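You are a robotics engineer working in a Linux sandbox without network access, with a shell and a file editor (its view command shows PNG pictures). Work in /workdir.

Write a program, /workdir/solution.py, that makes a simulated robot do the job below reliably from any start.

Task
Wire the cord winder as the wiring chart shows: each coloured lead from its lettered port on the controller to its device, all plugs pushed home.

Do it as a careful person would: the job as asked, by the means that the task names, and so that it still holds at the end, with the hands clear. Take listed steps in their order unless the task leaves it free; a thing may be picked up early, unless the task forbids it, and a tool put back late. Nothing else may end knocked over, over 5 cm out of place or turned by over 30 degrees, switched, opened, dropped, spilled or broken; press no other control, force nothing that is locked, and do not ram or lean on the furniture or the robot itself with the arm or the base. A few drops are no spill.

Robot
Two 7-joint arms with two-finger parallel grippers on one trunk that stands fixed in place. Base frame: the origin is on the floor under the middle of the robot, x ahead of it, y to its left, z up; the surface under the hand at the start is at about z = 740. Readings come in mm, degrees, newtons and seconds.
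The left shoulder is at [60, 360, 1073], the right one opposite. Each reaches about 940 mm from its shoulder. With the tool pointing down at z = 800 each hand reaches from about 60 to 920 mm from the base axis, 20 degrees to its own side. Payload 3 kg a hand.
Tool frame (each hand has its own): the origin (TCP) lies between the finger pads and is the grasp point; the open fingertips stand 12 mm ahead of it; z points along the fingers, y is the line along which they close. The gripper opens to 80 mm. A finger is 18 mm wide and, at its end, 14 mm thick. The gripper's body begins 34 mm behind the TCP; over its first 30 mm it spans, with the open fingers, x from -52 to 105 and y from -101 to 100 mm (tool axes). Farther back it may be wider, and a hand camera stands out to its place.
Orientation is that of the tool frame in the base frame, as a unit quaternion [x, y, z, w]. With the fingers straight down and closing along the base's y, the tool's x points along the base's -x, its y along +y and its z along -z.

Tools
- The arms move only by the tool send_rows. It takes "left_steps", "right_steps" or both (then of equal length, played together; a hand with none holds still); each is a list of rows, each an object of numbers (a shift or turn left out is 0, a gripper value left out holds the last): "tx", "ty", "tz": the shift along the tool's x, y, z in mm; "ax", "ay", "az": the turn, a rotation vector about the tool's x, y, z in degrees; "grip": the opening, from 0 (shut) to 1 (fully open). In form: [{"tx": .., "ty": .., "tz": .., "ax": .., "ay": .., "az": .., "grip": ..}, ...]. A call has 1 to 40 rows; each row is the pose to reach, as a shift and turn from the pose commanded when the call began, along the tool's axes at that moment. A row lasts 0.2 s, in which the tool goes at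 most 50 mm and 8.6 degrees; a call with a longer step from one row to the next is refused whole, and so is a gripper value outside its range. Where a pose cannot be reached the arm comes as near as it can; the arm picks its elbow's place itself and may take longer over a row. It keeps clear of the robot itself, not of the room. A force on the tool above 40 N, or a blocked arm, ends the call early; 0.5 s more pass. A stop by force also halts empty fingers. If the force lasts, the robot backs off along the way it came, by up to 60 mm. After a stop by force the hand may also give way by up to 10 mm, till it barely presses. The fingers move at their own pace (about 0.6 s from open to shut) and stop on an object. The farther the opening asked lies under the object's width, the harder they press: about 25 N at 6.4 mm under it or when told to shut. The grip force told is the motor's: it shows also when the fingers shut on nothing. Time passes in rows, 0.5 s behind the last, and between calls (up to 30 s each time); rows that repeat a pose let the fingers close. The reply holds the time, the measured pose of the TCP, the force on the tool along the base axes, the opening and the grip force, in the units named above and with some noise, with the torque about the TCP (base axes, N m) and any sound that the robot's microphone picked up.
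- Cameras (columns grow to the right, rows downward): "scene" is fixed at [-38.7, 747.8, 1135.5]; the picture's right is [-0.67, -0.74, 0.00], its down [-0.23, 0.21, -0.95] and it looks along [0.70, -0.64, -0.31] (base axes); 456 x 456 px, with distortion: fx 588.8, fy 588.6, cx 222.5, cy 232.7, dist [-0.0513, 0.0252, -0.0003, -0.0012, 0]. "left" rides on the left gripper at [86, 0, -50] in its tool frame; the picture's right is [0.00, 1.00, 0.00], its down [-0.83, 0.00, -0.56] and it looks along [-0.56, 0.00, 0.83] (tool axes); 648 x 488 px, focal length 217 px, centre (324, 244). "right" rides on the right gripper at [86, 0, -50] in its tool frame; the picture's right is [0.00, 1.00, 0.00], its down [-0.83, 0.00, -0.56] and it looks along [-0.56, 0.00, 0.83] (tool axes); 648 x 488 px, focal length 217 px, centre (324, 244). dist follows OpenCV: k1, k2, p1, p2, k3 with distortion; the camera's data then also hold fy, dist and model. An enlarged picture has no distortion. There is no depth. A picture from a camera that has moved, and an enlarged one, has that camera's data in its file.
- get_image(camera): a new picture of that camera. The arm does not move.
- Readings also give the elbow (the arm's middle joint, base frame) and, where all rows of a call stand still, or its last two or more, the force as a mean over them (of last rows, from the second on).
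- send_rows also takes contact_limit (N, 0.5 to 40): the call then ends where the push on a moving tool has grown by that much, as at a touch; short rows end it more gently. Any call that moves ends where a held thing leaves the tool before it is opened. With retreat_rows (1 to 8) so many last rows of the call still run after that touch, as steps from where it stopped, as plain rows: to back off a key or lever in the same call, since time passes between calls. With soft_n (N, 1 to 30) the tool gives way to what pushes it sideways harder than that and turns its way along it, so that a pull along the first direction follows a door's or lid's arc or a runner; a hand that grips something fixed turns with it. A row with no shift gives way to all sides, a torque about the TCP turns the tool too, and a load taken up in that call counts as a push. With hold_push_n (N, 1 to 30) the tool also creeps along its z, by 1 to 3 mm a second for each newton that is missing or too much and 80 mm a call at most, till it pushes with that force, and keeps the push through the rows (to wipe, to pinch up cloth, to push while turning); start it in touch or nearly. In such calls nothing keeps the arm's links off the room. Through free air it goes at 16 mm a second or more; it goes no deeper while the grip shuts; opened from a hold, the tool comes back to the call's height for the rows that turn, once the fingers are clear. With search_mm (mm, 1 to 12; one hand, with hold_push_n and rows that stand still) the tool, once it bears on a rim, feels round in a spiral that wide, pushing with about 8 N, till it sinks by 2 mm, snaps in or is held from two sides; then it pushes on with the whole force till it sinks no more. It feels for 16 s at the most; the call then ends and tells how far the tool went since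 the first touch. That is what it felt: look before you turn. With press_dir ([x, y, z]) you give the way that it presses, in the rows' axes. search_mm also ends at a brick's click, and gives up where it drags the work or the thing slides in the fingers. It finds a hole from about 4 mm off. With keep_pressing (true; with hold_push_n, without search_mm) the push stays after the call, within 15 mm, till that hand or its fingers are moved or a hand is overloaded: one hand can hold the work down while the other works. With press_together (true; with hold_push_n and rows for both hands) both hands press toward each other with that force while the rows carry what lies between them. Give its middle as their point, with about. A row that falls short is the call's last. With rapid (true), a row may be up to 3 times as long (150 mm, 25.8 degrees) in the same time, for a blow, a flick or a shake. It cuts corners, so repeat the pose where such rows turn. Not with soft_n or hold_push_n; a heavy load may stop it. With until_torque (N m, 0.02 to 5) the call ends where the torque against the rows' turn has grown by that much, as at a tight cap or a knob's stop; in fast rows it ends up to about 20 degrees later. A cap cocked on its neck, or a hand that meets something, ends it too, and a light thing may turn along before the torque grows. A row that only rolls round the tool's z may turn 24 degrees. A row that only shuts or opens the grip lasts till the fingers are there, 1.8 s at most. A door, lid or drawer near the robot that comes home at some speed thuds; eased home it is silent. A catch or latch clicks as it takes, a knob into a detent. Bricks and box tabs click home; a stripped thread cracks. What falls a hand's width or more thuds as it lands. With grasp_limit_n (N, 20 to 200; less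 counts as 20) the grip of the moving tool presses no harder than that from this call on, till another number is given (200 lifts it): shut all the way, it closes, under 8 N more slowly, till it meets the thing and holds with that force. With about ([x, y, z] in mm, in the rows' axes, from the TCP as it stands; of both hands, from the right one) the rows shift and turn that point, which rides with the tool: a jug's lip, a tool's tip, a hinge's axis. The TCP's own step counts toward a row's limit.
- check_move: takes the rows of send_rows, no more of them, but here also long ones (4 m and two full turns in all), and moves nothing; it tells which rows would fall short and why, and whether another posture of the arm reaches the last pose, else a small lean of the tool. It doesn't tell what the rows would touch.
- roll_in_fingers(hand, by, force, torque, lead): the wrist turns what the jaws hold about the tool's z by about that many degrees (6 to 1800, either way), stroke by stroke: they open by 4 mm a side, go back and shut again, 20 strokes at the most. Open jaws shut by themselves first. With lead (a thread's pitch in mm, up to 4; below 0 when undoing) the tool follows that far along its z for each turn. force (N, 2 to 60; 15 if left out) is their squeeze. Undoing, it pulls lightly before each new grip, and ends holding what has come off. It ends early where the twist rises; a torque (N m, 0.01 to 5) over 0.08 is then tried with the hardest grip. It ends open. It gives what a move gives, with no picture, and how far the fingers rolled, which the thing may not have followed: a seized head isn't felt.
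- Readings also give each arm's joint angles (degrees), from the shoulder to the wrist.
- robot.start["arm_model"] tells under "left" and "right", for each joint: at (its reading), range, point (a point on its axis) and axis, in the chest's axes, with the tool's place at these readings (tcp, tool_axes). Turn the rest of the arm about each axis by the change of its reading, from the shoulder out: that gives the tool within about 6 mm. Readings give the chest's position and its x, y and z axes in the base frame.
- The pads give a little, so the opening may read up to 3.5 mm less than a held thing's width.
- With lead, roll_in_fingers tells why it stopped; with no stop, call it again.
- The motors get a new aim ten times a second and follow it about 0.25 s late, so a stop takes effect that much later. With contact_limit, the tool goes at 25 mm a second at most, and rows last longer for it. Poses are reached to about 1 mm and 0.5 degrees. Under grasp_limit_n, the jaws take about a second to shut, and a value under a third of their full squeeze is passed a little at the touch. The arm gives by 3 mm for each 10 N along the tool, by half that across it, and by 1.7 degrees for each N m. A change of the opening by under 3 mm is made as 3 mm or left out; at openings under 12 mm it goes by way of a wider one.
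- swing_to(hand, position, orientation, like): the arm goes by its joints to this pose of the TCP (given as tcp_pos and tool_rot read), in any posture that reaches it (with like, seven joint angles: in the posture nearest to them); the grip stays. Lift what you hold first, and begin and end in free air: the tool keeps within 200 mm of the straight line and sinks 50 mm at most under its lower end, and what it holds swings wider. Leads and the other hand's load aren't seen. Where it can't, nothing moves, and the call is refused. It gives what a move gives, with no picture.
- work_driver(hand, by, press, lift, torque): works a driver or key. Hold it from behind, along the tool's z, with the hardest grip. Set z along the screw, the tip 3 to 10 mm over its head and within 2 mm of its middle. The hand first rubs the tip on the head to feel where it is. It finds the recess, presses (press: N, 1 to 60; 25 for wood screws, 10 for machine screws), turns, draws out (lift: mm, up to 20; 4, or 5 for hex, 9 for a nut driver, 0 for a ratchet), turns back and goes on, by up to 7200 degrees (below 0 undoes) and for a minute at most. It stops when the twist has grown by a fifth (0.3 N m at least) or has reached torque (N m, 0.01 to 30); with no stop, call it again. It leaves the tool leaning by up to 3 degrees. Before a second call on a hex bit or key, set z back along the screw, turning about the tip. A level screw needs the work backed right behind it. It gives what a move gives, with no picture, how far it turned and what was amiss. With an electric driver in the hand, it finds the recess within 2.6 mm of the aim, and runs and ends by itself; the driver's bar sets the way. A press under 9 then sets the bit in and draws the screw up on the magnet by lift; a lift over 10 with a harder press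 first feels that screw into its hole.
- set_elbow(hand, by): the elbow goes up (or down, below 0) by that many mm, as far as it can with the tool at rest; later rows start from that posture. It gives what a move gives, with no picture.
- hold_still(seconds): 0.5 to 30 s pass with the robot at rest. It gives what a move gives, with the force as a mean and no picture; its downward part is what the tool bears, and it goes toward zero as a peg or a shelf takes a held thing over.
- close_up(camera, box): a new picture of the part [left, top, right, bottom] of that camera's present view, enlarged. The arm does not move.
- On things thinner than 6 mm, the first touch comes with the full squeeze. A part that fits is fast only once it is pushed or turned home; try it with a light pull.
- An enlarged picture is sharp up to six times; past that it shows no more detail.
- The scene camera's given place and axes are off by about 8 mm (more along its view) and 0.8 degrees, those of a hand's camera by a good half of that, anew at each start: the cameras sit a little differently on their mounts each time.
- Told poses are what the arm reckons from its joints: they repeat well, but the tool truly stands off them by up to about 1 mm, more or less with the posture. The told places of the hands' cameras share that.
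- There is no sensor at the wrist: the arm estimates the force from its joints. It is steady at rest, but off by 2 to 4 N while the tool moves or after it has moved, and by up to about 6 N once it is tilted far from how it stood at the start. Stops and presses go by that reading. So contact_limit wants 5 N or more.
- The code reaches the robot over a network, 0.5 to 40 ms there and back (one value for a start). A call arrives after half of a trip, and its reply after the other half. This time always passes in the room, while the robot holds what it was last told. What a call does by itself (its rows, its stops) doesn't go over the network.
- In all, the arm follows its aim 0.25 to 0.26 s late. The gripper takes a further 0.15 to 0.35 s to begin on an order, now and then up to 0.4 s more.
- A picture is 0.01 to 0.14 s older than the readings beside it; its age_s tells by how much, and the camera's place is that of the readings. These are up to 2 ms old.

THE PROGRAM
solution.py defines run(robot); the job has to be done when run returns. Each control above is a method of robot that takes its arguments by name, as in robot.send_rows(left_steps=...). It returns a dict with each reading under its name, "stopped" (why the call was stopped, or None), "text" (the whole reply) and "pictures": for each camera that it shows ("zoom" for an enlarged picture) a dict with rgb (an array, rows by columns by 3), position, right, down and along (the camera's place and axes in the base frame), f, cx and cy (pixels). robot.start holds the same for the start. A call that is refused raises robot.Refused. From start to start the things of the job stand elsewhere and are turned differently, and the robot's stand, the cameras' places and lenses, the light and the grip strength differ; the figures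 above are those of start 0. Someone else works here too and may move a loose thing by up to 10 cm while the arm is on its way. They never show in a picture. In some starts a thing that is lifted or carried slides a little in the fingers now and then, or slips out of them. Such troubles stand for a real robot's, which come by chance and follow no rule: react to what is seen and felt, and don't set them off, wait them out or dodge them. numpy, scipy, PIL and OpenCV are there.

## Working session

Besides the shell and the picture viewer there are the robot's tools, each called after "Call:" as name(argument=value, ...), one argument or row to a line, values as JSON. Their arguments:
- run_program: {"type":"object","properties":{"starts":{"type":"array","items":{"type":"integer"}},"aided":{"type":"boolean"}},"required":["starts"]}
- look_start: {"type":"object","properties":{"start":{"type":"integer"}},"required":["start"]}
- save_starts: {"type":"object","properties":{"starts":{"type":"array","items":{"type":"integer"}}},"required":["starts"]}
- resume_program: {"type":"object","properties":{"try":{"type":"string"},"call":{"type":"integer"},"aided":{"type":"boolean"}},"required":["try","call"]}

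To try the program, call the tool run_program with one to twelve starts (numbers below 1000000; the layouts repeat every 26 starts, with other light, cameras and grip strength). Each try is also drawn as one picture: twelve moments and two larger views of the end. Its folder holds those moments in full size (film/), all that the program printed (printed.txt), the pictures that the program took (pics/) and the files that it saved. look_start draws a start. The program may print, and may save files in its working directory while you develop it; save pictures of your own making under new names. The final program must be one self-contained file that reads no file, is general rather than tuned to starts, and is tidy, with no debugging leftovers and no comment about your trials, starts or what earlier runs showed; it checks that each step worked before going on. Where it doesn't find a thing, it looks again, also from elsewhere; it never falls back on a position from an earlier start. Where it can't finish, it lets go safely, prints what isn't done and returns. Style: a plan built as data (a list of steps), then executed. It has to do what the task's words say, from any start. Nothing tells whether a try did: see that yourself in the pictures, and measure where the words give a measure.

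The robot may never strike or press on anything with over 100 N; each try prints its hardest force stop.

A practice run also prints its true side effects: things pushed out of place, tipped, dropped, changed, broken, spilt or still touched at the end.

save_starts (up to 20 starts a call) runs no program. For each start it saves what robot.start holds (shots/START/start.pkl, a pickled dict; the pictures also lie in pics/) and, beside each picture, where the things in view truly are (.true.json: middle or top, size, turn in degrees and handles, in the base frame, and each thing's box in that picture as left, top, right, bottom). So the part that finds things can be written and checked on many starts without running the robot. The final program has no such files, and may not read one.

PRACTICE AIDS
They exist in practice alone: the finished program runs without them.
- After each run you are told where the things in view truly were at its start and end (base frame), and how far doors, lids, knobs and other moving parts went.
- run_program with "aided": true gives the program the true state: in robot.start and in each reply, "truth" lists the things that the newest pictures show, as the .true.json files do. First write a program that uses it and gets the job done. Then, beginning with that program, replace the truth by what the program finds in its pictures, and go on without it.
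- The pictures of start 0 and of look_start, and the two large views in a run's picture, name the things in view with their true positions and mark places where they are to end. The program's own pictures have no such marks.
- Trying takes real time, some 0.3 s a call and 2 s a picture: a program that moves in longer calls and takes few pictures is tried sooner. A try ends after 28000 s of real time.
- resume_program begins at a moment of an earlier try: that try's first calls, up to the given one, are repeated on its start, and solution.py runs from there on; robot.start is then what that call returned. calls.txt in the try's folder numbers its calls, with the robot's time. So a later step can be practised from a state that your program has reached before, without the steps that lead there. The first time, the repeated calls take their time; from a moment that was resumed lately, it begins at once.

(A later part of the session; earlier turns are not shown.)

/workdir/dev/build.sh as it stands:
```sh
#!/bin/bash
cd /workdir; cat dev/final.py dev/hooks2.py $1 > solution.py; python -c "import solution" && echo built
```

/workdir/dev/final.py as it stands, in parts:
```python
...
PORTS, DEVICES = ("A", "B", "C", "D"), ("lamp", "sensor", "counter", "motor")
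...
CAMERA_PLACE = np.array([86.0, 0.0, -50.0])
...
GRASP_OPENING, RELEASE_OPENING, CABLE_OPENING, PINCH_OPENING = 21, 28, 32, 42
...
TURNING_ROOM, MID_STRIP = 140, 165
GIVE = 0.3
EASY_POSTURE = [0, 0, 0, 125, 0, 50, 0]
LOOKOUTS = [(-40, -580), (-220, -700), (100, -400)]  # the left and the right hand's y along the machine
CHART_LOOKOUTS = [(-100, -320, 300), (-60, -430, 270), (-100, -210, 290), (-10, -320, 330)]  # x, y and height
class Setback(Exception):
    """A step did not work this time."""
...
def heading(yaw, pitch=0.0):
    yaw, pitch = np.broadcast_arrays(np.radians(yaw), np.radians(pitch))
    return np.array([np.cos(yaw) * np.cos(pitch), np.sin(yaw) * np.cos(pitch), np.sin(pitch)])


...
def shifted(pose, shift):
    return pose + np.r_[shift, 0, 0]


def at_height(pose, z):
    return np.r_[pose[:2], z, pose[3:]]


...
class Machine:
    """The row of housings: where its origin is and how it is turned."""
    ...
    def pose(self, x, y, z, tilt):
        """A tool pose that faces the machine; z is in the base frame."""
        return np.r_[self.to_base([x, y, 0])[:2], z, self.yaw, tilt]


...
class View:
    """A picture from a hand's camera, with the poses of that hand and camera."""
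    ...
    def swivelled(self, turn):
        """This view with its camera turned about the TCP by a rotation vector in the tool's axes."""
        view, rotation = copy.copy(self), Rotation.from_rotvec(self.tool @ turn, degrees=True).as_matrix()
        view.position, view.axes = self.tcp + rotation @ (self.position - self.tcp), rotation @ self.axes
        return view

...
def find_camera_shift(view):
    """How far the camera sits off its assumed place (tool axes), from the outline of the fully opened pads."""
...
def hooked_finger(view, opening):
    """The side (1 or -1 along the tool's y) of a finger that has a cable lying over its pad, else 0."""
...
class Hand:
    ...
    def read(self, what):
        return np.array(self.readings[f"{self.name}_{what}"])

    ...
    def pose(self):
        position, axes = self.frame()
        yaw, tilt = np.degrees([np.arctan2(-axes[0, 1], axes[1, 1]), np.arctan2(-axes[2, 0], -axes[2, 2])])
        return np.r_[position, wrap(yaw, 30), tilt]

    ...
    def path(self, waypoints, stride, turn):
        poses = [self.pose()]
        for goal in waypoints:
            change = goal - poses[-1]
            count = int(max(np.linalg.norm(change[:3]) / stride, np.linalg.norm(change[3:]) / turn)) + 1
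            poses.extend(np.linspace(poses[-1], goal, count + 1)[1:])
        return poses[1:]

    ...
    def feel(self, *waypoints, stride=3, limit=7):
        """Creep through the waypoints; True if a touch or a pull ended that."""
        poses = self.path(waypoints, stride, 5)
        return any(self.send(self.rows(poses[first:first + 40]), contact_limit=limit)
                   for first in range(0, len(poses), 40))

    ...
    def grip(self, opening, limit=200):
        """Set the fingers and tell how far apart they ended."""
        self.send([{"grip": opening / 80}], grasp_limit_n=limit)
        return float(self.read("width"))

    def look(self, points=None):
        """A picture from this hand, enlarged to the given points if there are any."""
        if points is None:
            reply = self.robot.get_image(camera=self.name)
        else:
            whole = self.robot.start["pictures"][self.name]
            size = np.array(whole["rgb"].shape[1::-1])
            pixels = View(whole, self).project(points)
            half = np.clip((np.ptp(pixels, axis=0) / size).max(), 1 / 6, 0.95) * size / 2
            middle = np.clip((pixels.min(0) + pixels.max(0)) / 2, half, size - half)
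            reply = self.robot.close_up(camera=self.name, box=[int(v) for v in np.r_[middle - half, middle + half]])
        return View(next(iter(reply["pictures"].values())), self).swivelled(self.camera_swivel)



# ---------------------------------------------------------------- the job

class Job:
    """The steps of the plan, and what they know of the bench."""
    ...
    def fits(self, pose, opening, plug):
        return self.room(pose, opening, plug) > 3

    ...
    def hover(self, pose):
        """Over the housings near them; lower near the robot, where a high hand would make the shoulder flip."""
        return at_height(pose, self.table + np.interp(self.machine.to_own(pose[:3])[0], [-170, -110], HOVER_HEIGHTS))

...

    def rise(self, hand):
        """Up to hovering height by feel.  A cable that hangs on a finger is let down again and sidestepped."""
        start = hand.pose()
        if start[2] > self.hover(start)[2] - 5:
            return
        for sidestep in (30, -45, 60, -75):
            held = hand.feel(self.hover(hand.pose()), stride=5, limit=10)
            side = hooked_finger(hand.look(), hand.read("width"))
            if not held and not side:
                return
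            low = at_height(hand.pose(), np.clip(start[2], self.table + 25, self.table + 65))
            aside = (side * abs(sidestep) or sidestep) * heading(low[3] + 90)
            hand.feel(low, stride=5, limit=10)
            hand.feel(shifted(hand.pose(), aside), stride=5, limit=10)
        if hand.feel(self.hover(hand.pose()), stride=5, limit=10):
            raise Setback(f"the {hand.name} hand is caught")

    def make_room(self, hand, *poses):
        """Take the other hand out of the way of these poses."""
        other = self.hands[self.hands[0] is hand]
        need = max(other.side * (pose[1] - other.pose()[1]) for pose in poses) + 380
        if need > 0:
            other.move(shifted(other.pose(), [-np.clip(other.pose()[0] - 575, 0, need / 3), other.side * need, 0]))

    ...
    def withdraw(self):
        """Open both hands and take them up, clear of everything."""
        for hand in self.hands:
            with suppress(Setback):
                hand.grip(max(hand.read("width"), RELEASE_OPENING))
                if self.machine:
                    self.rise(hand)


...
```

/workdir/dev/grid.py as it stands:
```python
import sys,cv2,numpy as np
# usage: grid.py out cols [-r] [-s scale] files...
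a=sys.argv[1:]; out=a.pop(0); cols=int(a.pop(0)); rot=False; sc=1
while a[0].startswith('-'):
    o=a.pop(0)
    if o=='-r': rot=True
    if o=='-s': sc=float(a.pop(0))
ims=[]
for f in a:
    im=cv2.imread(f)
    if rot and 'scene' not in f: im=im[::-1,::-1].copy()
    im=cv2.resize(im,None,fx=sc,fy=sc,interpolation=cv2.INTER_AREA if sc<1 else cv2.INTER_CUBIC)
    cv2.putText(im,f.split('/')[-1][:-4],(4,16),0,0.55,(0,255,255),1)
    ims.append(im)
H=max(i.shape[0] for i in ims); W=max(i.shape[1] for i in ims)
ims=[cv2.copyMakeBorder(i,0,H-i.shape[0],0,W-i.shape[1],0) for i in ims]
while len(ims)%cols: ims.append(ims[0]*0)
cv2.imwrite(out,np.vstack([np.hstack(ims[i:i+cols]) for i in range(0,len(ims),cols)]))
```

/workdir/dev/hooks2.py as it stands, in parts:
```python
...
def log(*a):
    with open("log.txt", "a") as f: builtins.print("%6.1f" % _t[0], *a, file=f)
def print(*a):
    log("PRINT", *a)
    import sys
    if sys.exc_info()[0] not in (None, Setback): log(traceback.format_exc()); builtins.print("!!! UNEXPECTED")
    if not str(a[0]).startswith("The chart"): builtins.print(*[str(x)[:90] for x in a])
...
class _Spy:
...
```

View /workdir/dev/g.png

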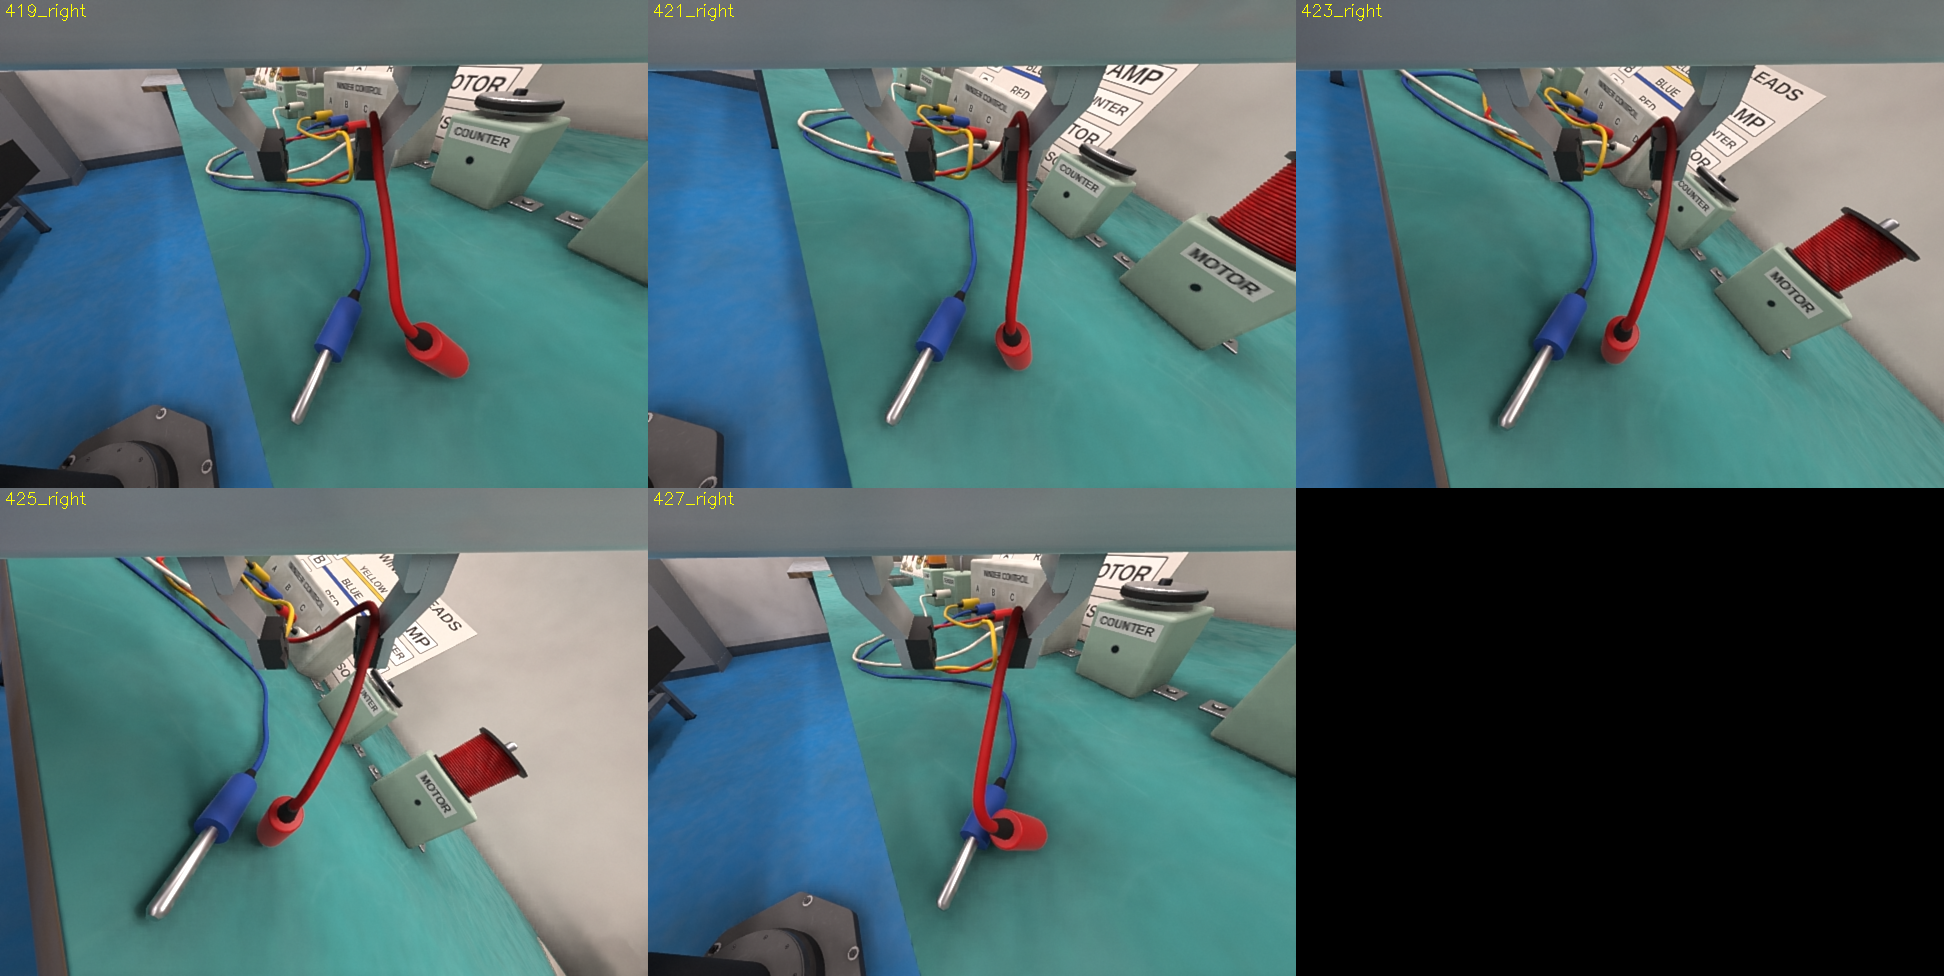

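```bash
cd /workdir; cat > dev/e11.py <<'EOF'


def run(robot):
    job = Job(_Spy(robot))
    hand = job.hands[1]
    start = hand.pose()
    hand.look()
    hand.feel(at_height(start, 740 + 115), stride=5, limit=10)
    hand.look()
    hand.feel(at_height(start, 740 + 22), stride=5, limit=10)
    hand.look()
    hand.grip(80)
    hand.look()
    hand.feel(shifted(hand.pose(), -20 * heading(start[3] + 90)), stride=5, limit=10)
    hand.look()
    hand.feel(at_height(hand.pose(), 740 + 115), stride=5, limit=10)
    hand.look()
EOF
dev/build.sh dev/e11.py
```

```text
built
```

Call:
resume_program(
  try="044_start260",
  call=374,
)

```text
start 260: the program ran to its end; ended at 592 s after 11 calls; force stops 0; side effects: red lead is still touched; picture: runs/046_start260/film.png
truly, at the start (base frame, mm): red lead middle [635.0, 146.0, 743.0]; red plug middle [626.0, 423.0, 747.0], turned 2.0 degrees; red plug middle [673.0, -124.0, 748.0], turned -144.0 degrees; blue lead middle [548.0, 95.0, 743.0]; blue plug middle [550.0, 382.0, 747.0], turned 1.0 degrees; blue plug middle [544.0, -194.0, 747.0], turned 1.0 degrees; yellow lead middle [618.0, 48.0, 744.0]; yellow plug middle [586.0, 323.0, 747.0], turned -174.0 degrees; yellow plug middle [654.0, -227.0, 747.0], turned 9.0 degrees; white lead middle [491.0, 153.0, 743.0]; white plug middle [492.0, 441.0, 747.0], turned 1.0 degrees; white plug middle [489.0, -135.0, 747.0], turned 175.0 degrees; wiring chart middle [889.0, 154.0, 873.0], turned -94.0 degrees
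truly, at the end (base frame, mm): red lead middle [563.0, -24.0, 796.0]; red plug middle [672.0, 67.0, 780.0], turned 87.0 degrees; red plug middle [571.0, -195.0, 789.0], turned -111.0 degrees; blue lead middle [545.0, 27.0, 750.0]; blue plug middle [682.0, 113.0, 780.0], turned -67.0 degrees; blue plug middle [487.0, -160.0, 747.0], turned 117.0 degrees; yellow lead middle [572.0, 57.0, 775.0]; yellow plug middle [564.0, 195.0, 748.0], turned 163.0 degrees; yellow plug middle [672.0, 159.0, 780.0], turned 88.0 degrees; white lead middle [551.0, 130.0, 756.0]; white plug middle [682.0, 270.0, 780.0], turned -91.0 degrees; white plug middle [682.0, 21.0, 780.0], turned 96.0 degrees; wiring chart middle [889.0, 154.0, 873.0], turned -94.0 degrees
```

```bash
cd /workdir; d=$(ls -d runs/* | tail -1); echo $d; python dev/grid.py dev/g.png 3 -r $(ls $d/pics/*right.png | tail -6)
```

```text
runs/046_start260
```

View /workdir/dev/g.png

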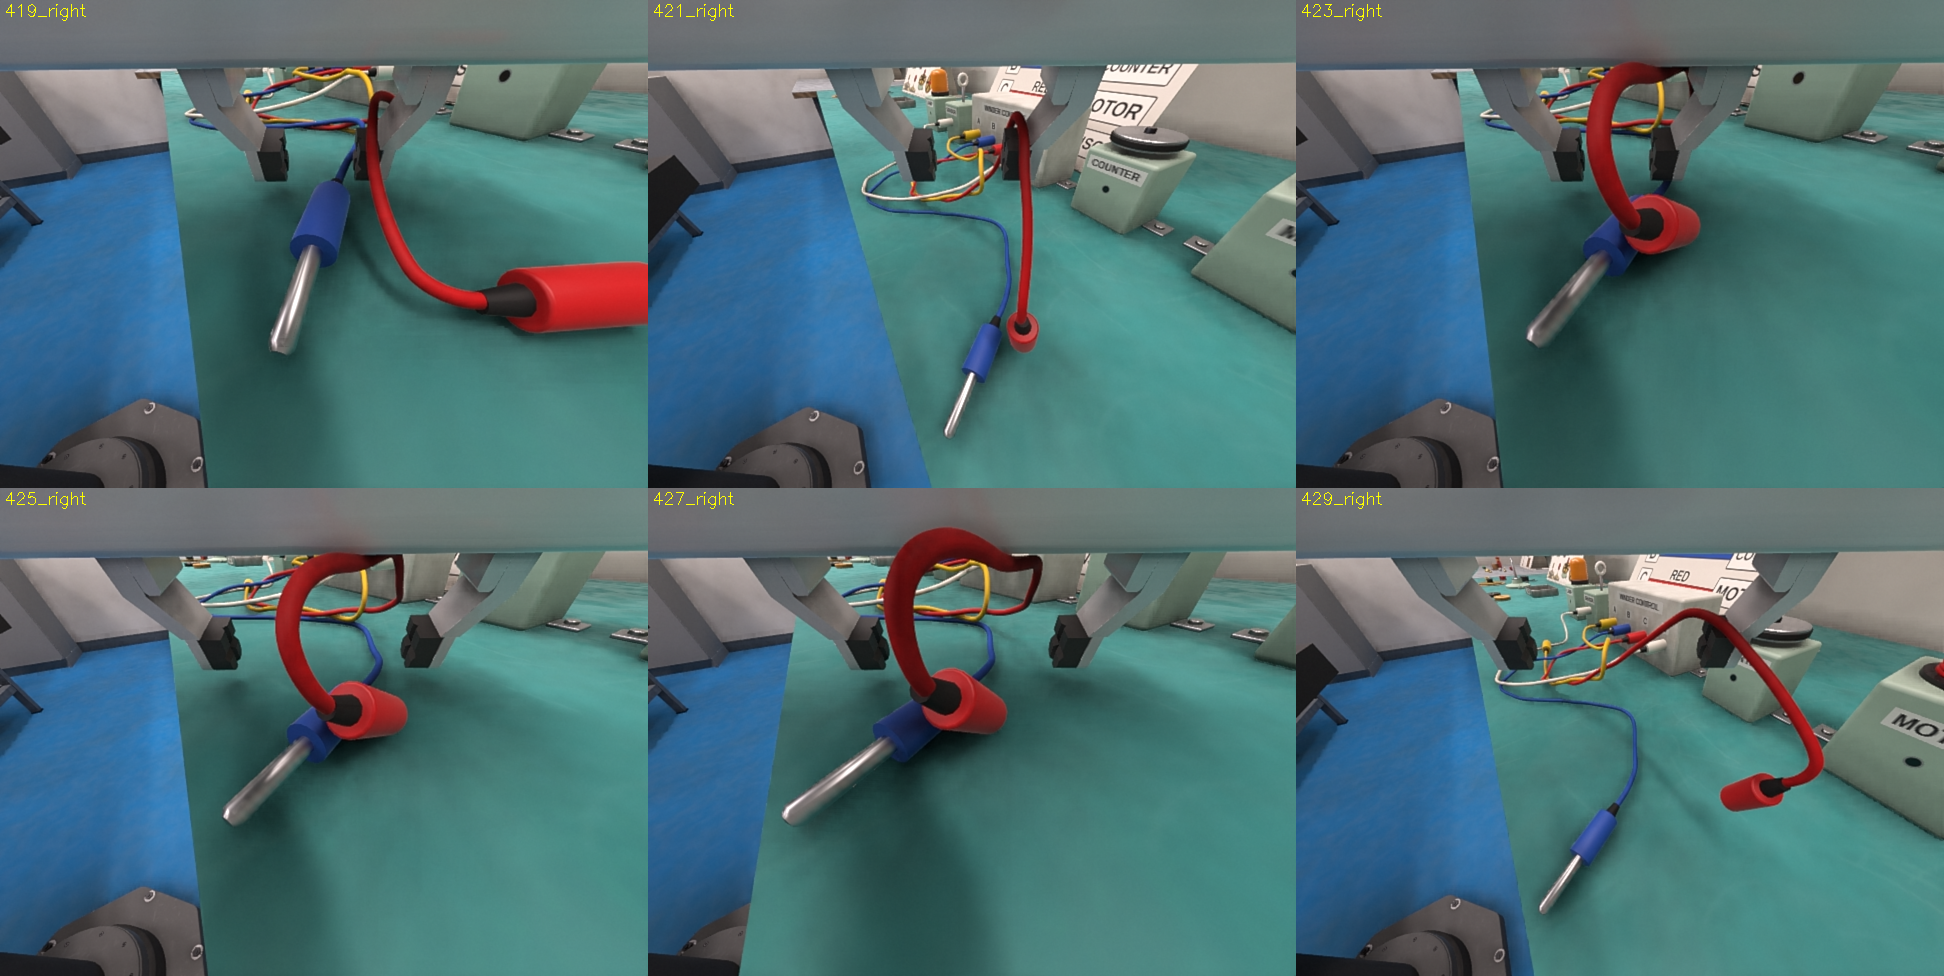

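```bash
cd /workdir; cat > dev/e11.py <<'EOF'


def run(robot):
    job = Job(_Spy(robot))
    hand = job.hands[1]
    start = hand.pose()
    hand.feel(at_height(start, 740 + 115), stride=5, limit=10)
    hand.feel(at_height(start, 740 + 25), stride=5, limit=10)
    hand.grip(60)
    hand.look()
    hand.feel(shifted(hand.pose(), ALONG * heading(start[3]) - 10 * heading(start[3] + 90)), stride=5, limit=10)
    hand.look()
    hand.feel(at_height(hand.pose(), 740 + 115), stride=5, limit=10)
    hand.look()
ALONG = 70
EOF
dev/build.sh dev/e11.py
```

```text
built
```

Call:
resume_program(
  try="044_start260",
  call=374,
)

```text
start 260: the program ran to its end; ended at 593 s after 8 calls; force stops 0; side effects: red lead is still touched; picture: runs/047_start260/film.png
truly, at the start (base frame, mm): red lead middle [635.0, 146.0, 743.0]; red plug middle [626.0, 423.0, 747.0], turned 2.0 degrees; red plug middle [673.0, -124.0, 748.0], turned -144.0 degrees; blue lead middle [548.0, 95.0, 743.0]; blue plug middle [550.0, 382.0, 747.0], turned 1.0 degrees; blue plug middle [544.0, -194.0, 747.0], turned 1.0 degrees; yellow lead middle [618.0, 48.0, 744.0]; yellow plug middle [586.0, 323.0, 747.0], turned -174.0 degrees; yellow plug middle [654.0, -227.0, 747.0], turned 9.0 degrees; white lead middle [491.0, 153.0, 743.0]; white plug middle [492.0, 441.0, 747.0], turned 1.0 degrees; white plug middle [489.0, -135.0, 747.0], turned 175.0 degrees; wiring chart middle [889.0, 154.0, 873.0], turned -94.0 degrees
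truly, at the end (base frame, mm): red lead middle [571.0, -5.0, 796.0]; red plug middle [672.0, 67.0, 780.0], turned 87.0 degrees; red plug middle [553.0, -155.0, 763.0], turned -170.0 degrees; blue lead middle [545.0, 28.0, 750.0]; blue plug middle [682.0, 113.0, 780.0], turned -67.0 degrees; blue plug middle [488.0, -163.0, 747.0], turned 123.0 degrees; yellow lead middle [579.0, 61.0, 779.0]; yellow plug middle [562.0, 195.0, 748.0], turned 160.0 degrees; yellow plug middle [672.0, 159.0, 780.0], turned 88.0 degrees; white lead middle [551.0, 131.0, 758.0]; white plug middle [682.0, 270.0, 780.0], turned -91.0 degrees; white plug middle [682.0, 21.0, 780.0], turned 96.0 degrees; wiring chart middle [889.0, 154.0, 873.0], turned -94.0 degrees
```

```bash
cd /workdir; sed -i 's/^ALONG = 70/ALONG = -70/' dev/e11.py; dev/build.sh dev/e11.py
```

```text
built
```

Call:
resume_program(
  try="044_start260",
  call=374,
)

```text
start 260: the program ran to its end; ended at 593 s after 8 calls; force stops 0; side effects: none; picture: runs/048_start260/film.png
truly, at the start (base frame, mm): red lead middle [635.0, 146.0, 743.0]; red plug middle [626.0, 423.0, 747.0], turned 2.0 degrees; red plug middle [673.0, -124.0, 748.0], turned -144.0 degrees; blue lead middle [548.0, 95.0, 743.0]; blue plug middle [550.0, 382.0, 747.0], turned 1.0 degrees; blue plug middle [544.0, -194.0, 747.0], turned 1.0 degrees; yellow lead middle [618.0, 48.0, 744.0]; yellow plug middle [586.0, 323.0, 747.0], turned -174.0 degrees; yellow plug middle [654.0, -227.0, 747.0], turned 9.0 degrees; white lead middle [491.0, 153.0, 743.0]; white plug middle [492.0, 441.0, 747.0], turned 1.0 degrees; white plug middle [489.0, -135.0, 747.0], turned 175.0 degrees; wiring chart middle [889.0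, 154.0, 873.0], turned -94.0 degrees
truly, at the end (base frame, mm): red lead middle [554.0, -21.0, 770.0]; red plug middle [672.0, 67.0, 780.0], turned 87.0 degrees; red plug middle [504.0, -170.0, 756.0], turned -166.0 degrees; blue lead middle [545.0, 27.0, 750.0]; blue plug middle [682.0, 113.0, 780.0], turned -67.0 degrees; blue plug middle [488.0, -163.0, 747.0], turned 123.0 degrees; yellow lead middle [577.0, 56.0, 762.0]; yellow plug middle [563.0, 195.0, 748.0], turned 162.0 degrees; yellow plug middle [672.0, 159.0, 780.0], turned 88.0 degrees; white lead middle [552.0, 130.0, 755.0]; white plug middle [682.0, 270.0, 780.0], turned -91.0 degrees; white plug middle [682.0, 21.0, 780.0], turned 97.0 degrees; wiring chart middle [889.0, 154.0, 873.0], turned -94.0 degrees
```

```bash
cd /workdir; python dev/grid.py dev/g.png 3 -r -s 0.7 $(for d in $(ls -d runs/* | tail -2); do ls $d/pics/*right.png | tail -3; done)
```

```text
(no output)
```

View /workdir/dev/g.png

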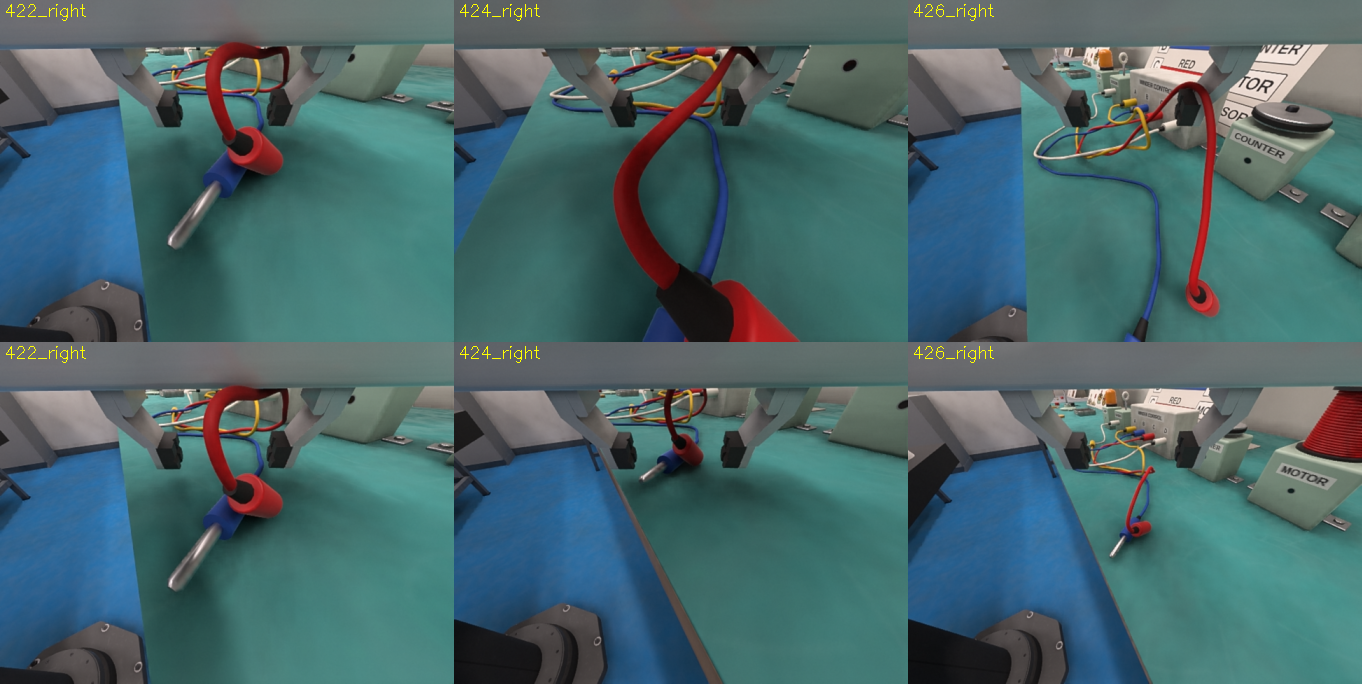

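```bash
cd /workdir; cp dev/final.py dev/final_v1.py; python - <<'EOF'
s = open("dev/final.py").read()
old = s[s.index("    def rise(self, hand):"):s.index("    def make_room(self, hand, *poses):")]
new = '''    def rise(self, hand):
        """Up to hovering height by feel.  A cable that hangs on a finger is let down again and stepped away from."""
        start = hand.pose()
        if start[2] > self.hover(start)[2] - 5:
            return
        low = at_height(start, np.clip(start[2], self.table + 25, self.table + 65))
        for ahead, aside in ESCAPES:
            held = hand.feel(self.hover(hand.pose()), stride=5, limit=10)
            side = hooked_finger(hand.look(), hand.read("width"))
            if not held and not side:
                return
            away = shifted(low, ahead * heading(low[3]) + aside * (side or 1) * heading(low[3] + 90))
            openings = [opening for opening in (60, PINCH_OPENING, RELEASE_OPENING)
                        if all(self.fits(pose, opening, None) for pose in np.linspace(low, away, 5))]
            if openings:
                hand.feel(at_height(low, hand.pose()[2]), low, stride=5, limit=10)
                hand.grip(openings[0])
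                hand.feel(away, stride=5, limit=10)
        if hand.feel(self.hover(hand.pose()), stride=5, limit=10):
            raise Setback(f"the {hand.name} hand is caught")

'''
s = s.replace(old, new)
s = s.replace("GIVE = 0.3\n", "GIVE = 0.3\nESCAPES = [(-70, 10), (0, 35), (70, 10), (-60, 50), (-110, 0), (0, -45)]  # ahead, and toward the hooked finger\n")
s = s.replace("                if self.machine:\n                    self.rise(hand)", "                if self.map:\n                    self.rise(hand)")
s = s.replace("        return View(next(iter(reply[\"pictures\"].values())), self).swivelled(self.camera_swivel)\n\n\n\n", "        return View(next(iter(reply[\"pictures\"].values())), self).swivelled(self.camera_swivel)\n\n\n")
open("dev/final.py", "w").write(s)
EOF
diff dev/final_v1.py dev/final.py | head -70
cat > dev/e11.py <<'EOF'


def run(robot):
    from types import SimpleNamespace
    t = robot.start["time"]
    job = Job(_Spy(robot))
    origin, right, place, filled = (([687.4, 390, 780], 1, None, ["A", "B", "C", "D", "sensor"]) if t < 600 else
        ([787.4, 290, 780], 0, [86.71, 3.46, -47.64], ["A", "B", "C", "D"]) if t < 750 else ([687.4, 240, 780], 1, [80.2, -1.14, -43.97], ["A", "B", "C", "D", "counter"]))
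    job.machine, job.map, job.filled = Machine(np.array(origin), 0.0), SimpleNamespace(plugs=[]), set(filled)
    job.lead_of = dict(zip(PORTS + DEVICES, ["yellow", "blue", "red", "white", "yellow", "white", "blue", "red"]))
    hand = job.hands[right]
    if place is None:
        from PIL import Image
        view = View({"rgb": np.array(Image.open("/workdir/runs/044_start260/pics/004_right.png").convert("RGB")), "f": 217.1, "cx": 324, "cy": 244}, hand)
        place = CAMERA_PLACE + find_camera_shift(view)
    hand.camera_place = np.array(place)
    log(hand.pose(), place)
    job.rise(hand)
    log(hand.pose())
    builtins.print(open("log.txt").read())
EOF
python - <<'EOF'
import sys; sys.path.insert(0, "dev")
import numpy as np
from PIL import Image
import final as F
class H:
    name = "right"; camera_place = F.CAMERA_PLACE
    def frame(self): return np.zeros(3), np.eye(3)
v = F.View({"rgb": np.array(Image.open("runs/044_start260/pics/004_right.png").convert("RGB")), "f": 217.1, "cx": 324, "cy": 244}, H())
p = (F.CAMERA_PLACE + F.find_camera_shift(v)).round(2).tolist(); print(p)
s = open("dev/e11.py").read().replace("1, None, [", f"1, {p}, [")
open("dev/e11.py", "w").write(s)
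EOF
dev/build.sh dev/e11.py
```

```text
44a45
> ESCAPES = [(-70, 10), (0, 35), (70, 10), (-60, 50), (-110, 0), (0, -45)]  # ahead, and toward the hooked finger
645d645
< 
953c953
<         """Up to hovering height by feel.  A cable that hangs on a finger is let down again and sidestepped."""
---
>         """Up to hovering height by feel.  A cable that hangs on a finger is let down again and stepped away from."""
957c957,958
<         for sidestep in (30, -45, 60, -75):
---
>         low = at_height(start, np.clip(start[2], self.table + 25, self.table + 65))
>         for ahead, aside in ESCAPES:
962,965c963,969
<             low = at_height(hand.pose(), np.clip(start[2], self.table + 25, self.table + 65))
<             aside = (side * abs(sidestep) or sidestep) * heading(low[3] + 90)
<             hand.feel(low, stride=5, limit=10)
<             hand.feel(shifted(hand.pose(), aside), stride=5, limit=10)
---
>             away = shifted(low, ahead * heading(low[3]) + aside * (side or 1) * heading(low[3] + 90))
>             openings = [opening for opening in (60, PINCH_OPENING, RELEASE_OPENING)
>                         if all(self.fits(pose, opening, None) for pose in np.linspace(low, away, 5))]
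>             if openings:
>                 hand.feel(at_height(low, hand.pose()[2]), low, stride=5, limit=10)
>                 hand.grip(openings[0])
>                 hand.feel(away, stride=5, limit=10)
1290c1294
<                 if self.machine:
---
>                 if self.map:
[88.33, -1.64, -55.16]
built
```

Call:
resume_program(
  try="044_start260",
  call=374,
)

```text
start 260: the program ran to its end; ended at 594 s after 7 calls; force stops 0; side effects: none; picture: runs/049_start260/film.png
truly, at the start (base frame, mm): red lead middle [635.0, 146.0, 743.0]; red plug middle [626.0, 423.0, 747.0], turned 2.0 degrees; red plug middle [673.0, -124.0, 748.0], turned -144.0 degrees; blue lead middle [548.0, 95.0, 743.0]; blue plug middle [550.0, 382.0, 747.0], turned 1.0 degrees; blue plug middle [544.0, -194.0, 747.0], turned 1.0 degrees; yellow lead middle [618.0, 48.0, 744.0]; yellow plug middle [586.0, 323.0, 747.0], turned -174.0 degrees; yellow plug middle [654.0, -227.0, 747.0], turned 9.0 degrees; white lead middle [491.0, 153.0, 743.0]; white plug middle [492.0, 441.0, 747.0], turned 1.0 degrees; white plug middle [489.0, -135.0, 747.0], turned 175.0 degrees; wiring chart middle [889.0, 154.0, 873.0], turned -94.0 degrees
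truly, at the end (base frame, mm): red lead middle [560.0, -12.0, 767.0]; red plug middle [672.0, 67.0, 780.0], turned 87.0 degrees; red plug middle [503.0, -176.0, 754.0], turned -159.0 degrees; blue lead middle [545.0, 28.0, 750.0]; blue plug middle [682.0, 113.0, 780.0], turned -67.0 degrees; blue plug middle [488.0, -163.0, 747.0], turned 124.0 degrees; yellow lead middle [582.0, 57.0, 760.0]; yellow plug middle [563.0, 195.0, 748.0], turned 162.0 degrees; yellow plug middle [672.0, 159.0, 780.0], turned 88.0 degrees; white lead middle [552.0, 130.0, 755.0]; white plug middle [682.0, 270.0, 780.0], turned -91.0 degrees; white plug middle [682.0, 21.0, 780.0], turned 97.0 degrees; wiring chart middle [889.0, 154.0, 873.0], turned -94.0 degrees
   0.0 [ 512.3 -119.4  761.4   60.2   15.1] [88.33, -1.64, -55.16]
 580.2    hooked_finger  31.8 -> -1 
 585.9    grip right 60 -> 59.80 
 593.5    hooked_finger  59.8 -> 0 
 593.5 [ 485.8 -184.7  855.3   60.1   15.1]
```

Call:
resume_program(
  try="042_start228",
  call=648,
)

```text
start 228: the program ran to its end; ended at 714 s after 7 calls; force stops 0; side effects: blue lead a on the floor; blue lead b on the floor; picture: runs/050_start228/film.png
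truly, at the start (base frame, mm): red lead middle [719.0, -58.0, 744.0]; red plug middle [617.0, 182.0, 747.0], turned 54.0 degrees; red plug middle [743.0, -332.0, 747.0], turned -178.0 degrees; blue lead middle [612.0, -79.0, 743.0]; blue plug middle [572.0, 206.0, 747.0], turned 3.0 degrees; blue plug middle [648.0, -365.0, 747.0], turned -173.0 degrees; yellow lead middle [708.0, 57.0, 743.0]; yellow plug middle [715.0, 334.0, 747.0], turned 179.0 degrees; yellow plug middle [703.0, -221.0, 747.0], turned -1.0 degrees; white lead middle [586.0, 34.0, 743.0]; white plug middle [584.0, 322.0, 747.0], turned 4.0 degrees; white plug middle [588.0, -254.0, 747.0], turned 10.0 degrees
truly, at the end (base frame, mm): red lead middle [700.0, -81.0, 795.0]; red plug middle [771.0, -33.0, 780.0], turned -94.0 degrees; red plug middle [668.0, -280.0, 748.0], turned 0.0 degrees; blue plug middle [328.0, -321.0, 8.0], turned 108.0 degrees; yellow lead middle [702.0, 90.0, 771.0]; yellow plug middle [771.0, 289.0, 780.0], turned -87.0 degrees; yellow plug middle [772.0, 58.0, 780.0], turned -89.0 degrees; white lead middle [586.0, -74.0, 686.0]; white plug middle [537.0, -86.0, 438.0], turned 31.0 degrees; white plug middle [782.0, -79.0, 780.0], turned 111.0 degrees; red bobbin middle [677.0, -629.0, 766.0], turned -90.0 degrees; red bobbin middle [757.0, -629.0, 766.0], turned -90.0 degrees; wiring chart middle [1039.0, -132.0, 873.0], turned -101.0 degrees
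   0.0 [652.6  94.9 760.5 -89.9  14.5] [86.71, 3.46, -47.64]
 698.2    stopped stopped in row 23 (left hand): the force on the tool changed by as much as was asked; the commanded pose now l
 698.2    hooked_finger  32.5 -> 1 
 704.1    grip left 60 -> 60.10 
 713.5    hooked_finger  60.1 -> 0 
 713.5 [662.6 164.7 896.2 -90.3  14.7]
```

Call:
resume_program(
  try="043_start25",
  call=509,
)

```text
start 25: the program ran to its end; ended at 809 s after 7 calls; force stops 0; side effects: none; picture: runs/051_start25/film.png
truly, at the start (base frame, mm): red lead middle [650.0, -191.0, 746.0]; red plug middle [684.0, 74.0, 747.0], turned 0.0 degrees; red plug middle [665.0, -462.0, 747.0], turned -180.0 degrees; blue lead middle [651.0, -27.0, 744.0]; blue plug middle [562.0, 237.0, 747.0], turned 39.0 degrees; blue plug middle [630.0, -307.0, 748.0], turned 159.0 degrees; yellow lead middle [630.0, 66.0, 744.0]; yellow plug middle [658.0, 342.0, 747.0], turned 175.0 degrees; yellow plug middle [603.0, -209.0, 747.0], turned 0.0 degrees; white lead middle [617.0, -133.0, 743.0]; white plug middle [602.0, 154.0, 747.0], turned 10.0 degrees; white plug middle [626.0, -421.0, 747.0], turned -177.0 degrees
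truly, at the end (base frame, mm): red lead middle [598.0, -156.0, 791.0]; red plug middle [672.0, -83.0, 780.0], turned 89.0 degrees; red plug middle [659.0, -248.0, 754.0], turned -18.0 degrees; blue lead middle [609.0, -82.0, 761.0]; blue plug middle [681.0, -37.0, 780.0], turned -90.0 degrees; blue plug middle [682.0, -245.0, 780.0], turned -81.0 degrees; yellow lead middle [584.0, 83.0, 761.0]; yellow plug middle [672.0, 240.0, 780.0], turned -91.0 degrees; yellow plug middle [672.0, 9.0, 780.0], turned -92.0 degrees; white lead middle [583.0, -56.0, 766.0]; white plug middle [682.0, 120.0, 780.0], turned -89.0 degrees; white plug middle [682.0, -129.0, 780.0], turned -85.0 degrees; wiring chart middle [936.0, -25.0, 873.0], turned -107.0 degrees
   0.0 [ 628.9 -244.   816.3   -0.1   24.5] [80.2, -1.14, -43.97]
 795.0    hooked_finger  27.9 -> 1 
 801.1    grip right 60 -> 60.10 
 808.8    hooked_finger  60.1 -> 0 
 808.8 [ 558.9 -233.3  893.3   -0.1   24.6]
```

```bash
cd /workdir; awk 'length > 120' dev/final.py; cp dev/final.py solution.py; python - <<'EOF'
import ast, re
src = open("solution.py").read(); tree = ast.parse(src)
names = [n.name for n in ast.walk(tree) if isinstance(n, (ast.FunctionDef, ast.ClassDef))]
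names += [t.id for n in tree.body if isinstance(n, ast.Assign) for x in n.targets for t in ast.walk(x) if isinstance(t, ast.Name)]
names += [a.asname or a.name for n in tree.body if isinstance(n, (ast.Import, ast.ImportFrom)) for a in n.names]
print("used once:", [n for n in names if len(re.findall(r"\b" + n + r"\b", src)) < 2])
print("files/truth:", re.findall(r"open\(|truth|imread|imwrite|pickle|sleep", src))
EOF
python -c "import solution" && wc -l solution.py; ls runs | sed 's/.*_start//' | sort -n | uniq | tail -3
```

```text
used once: ['run']
files/truth: []
1319 solution.py
277
278
285
```

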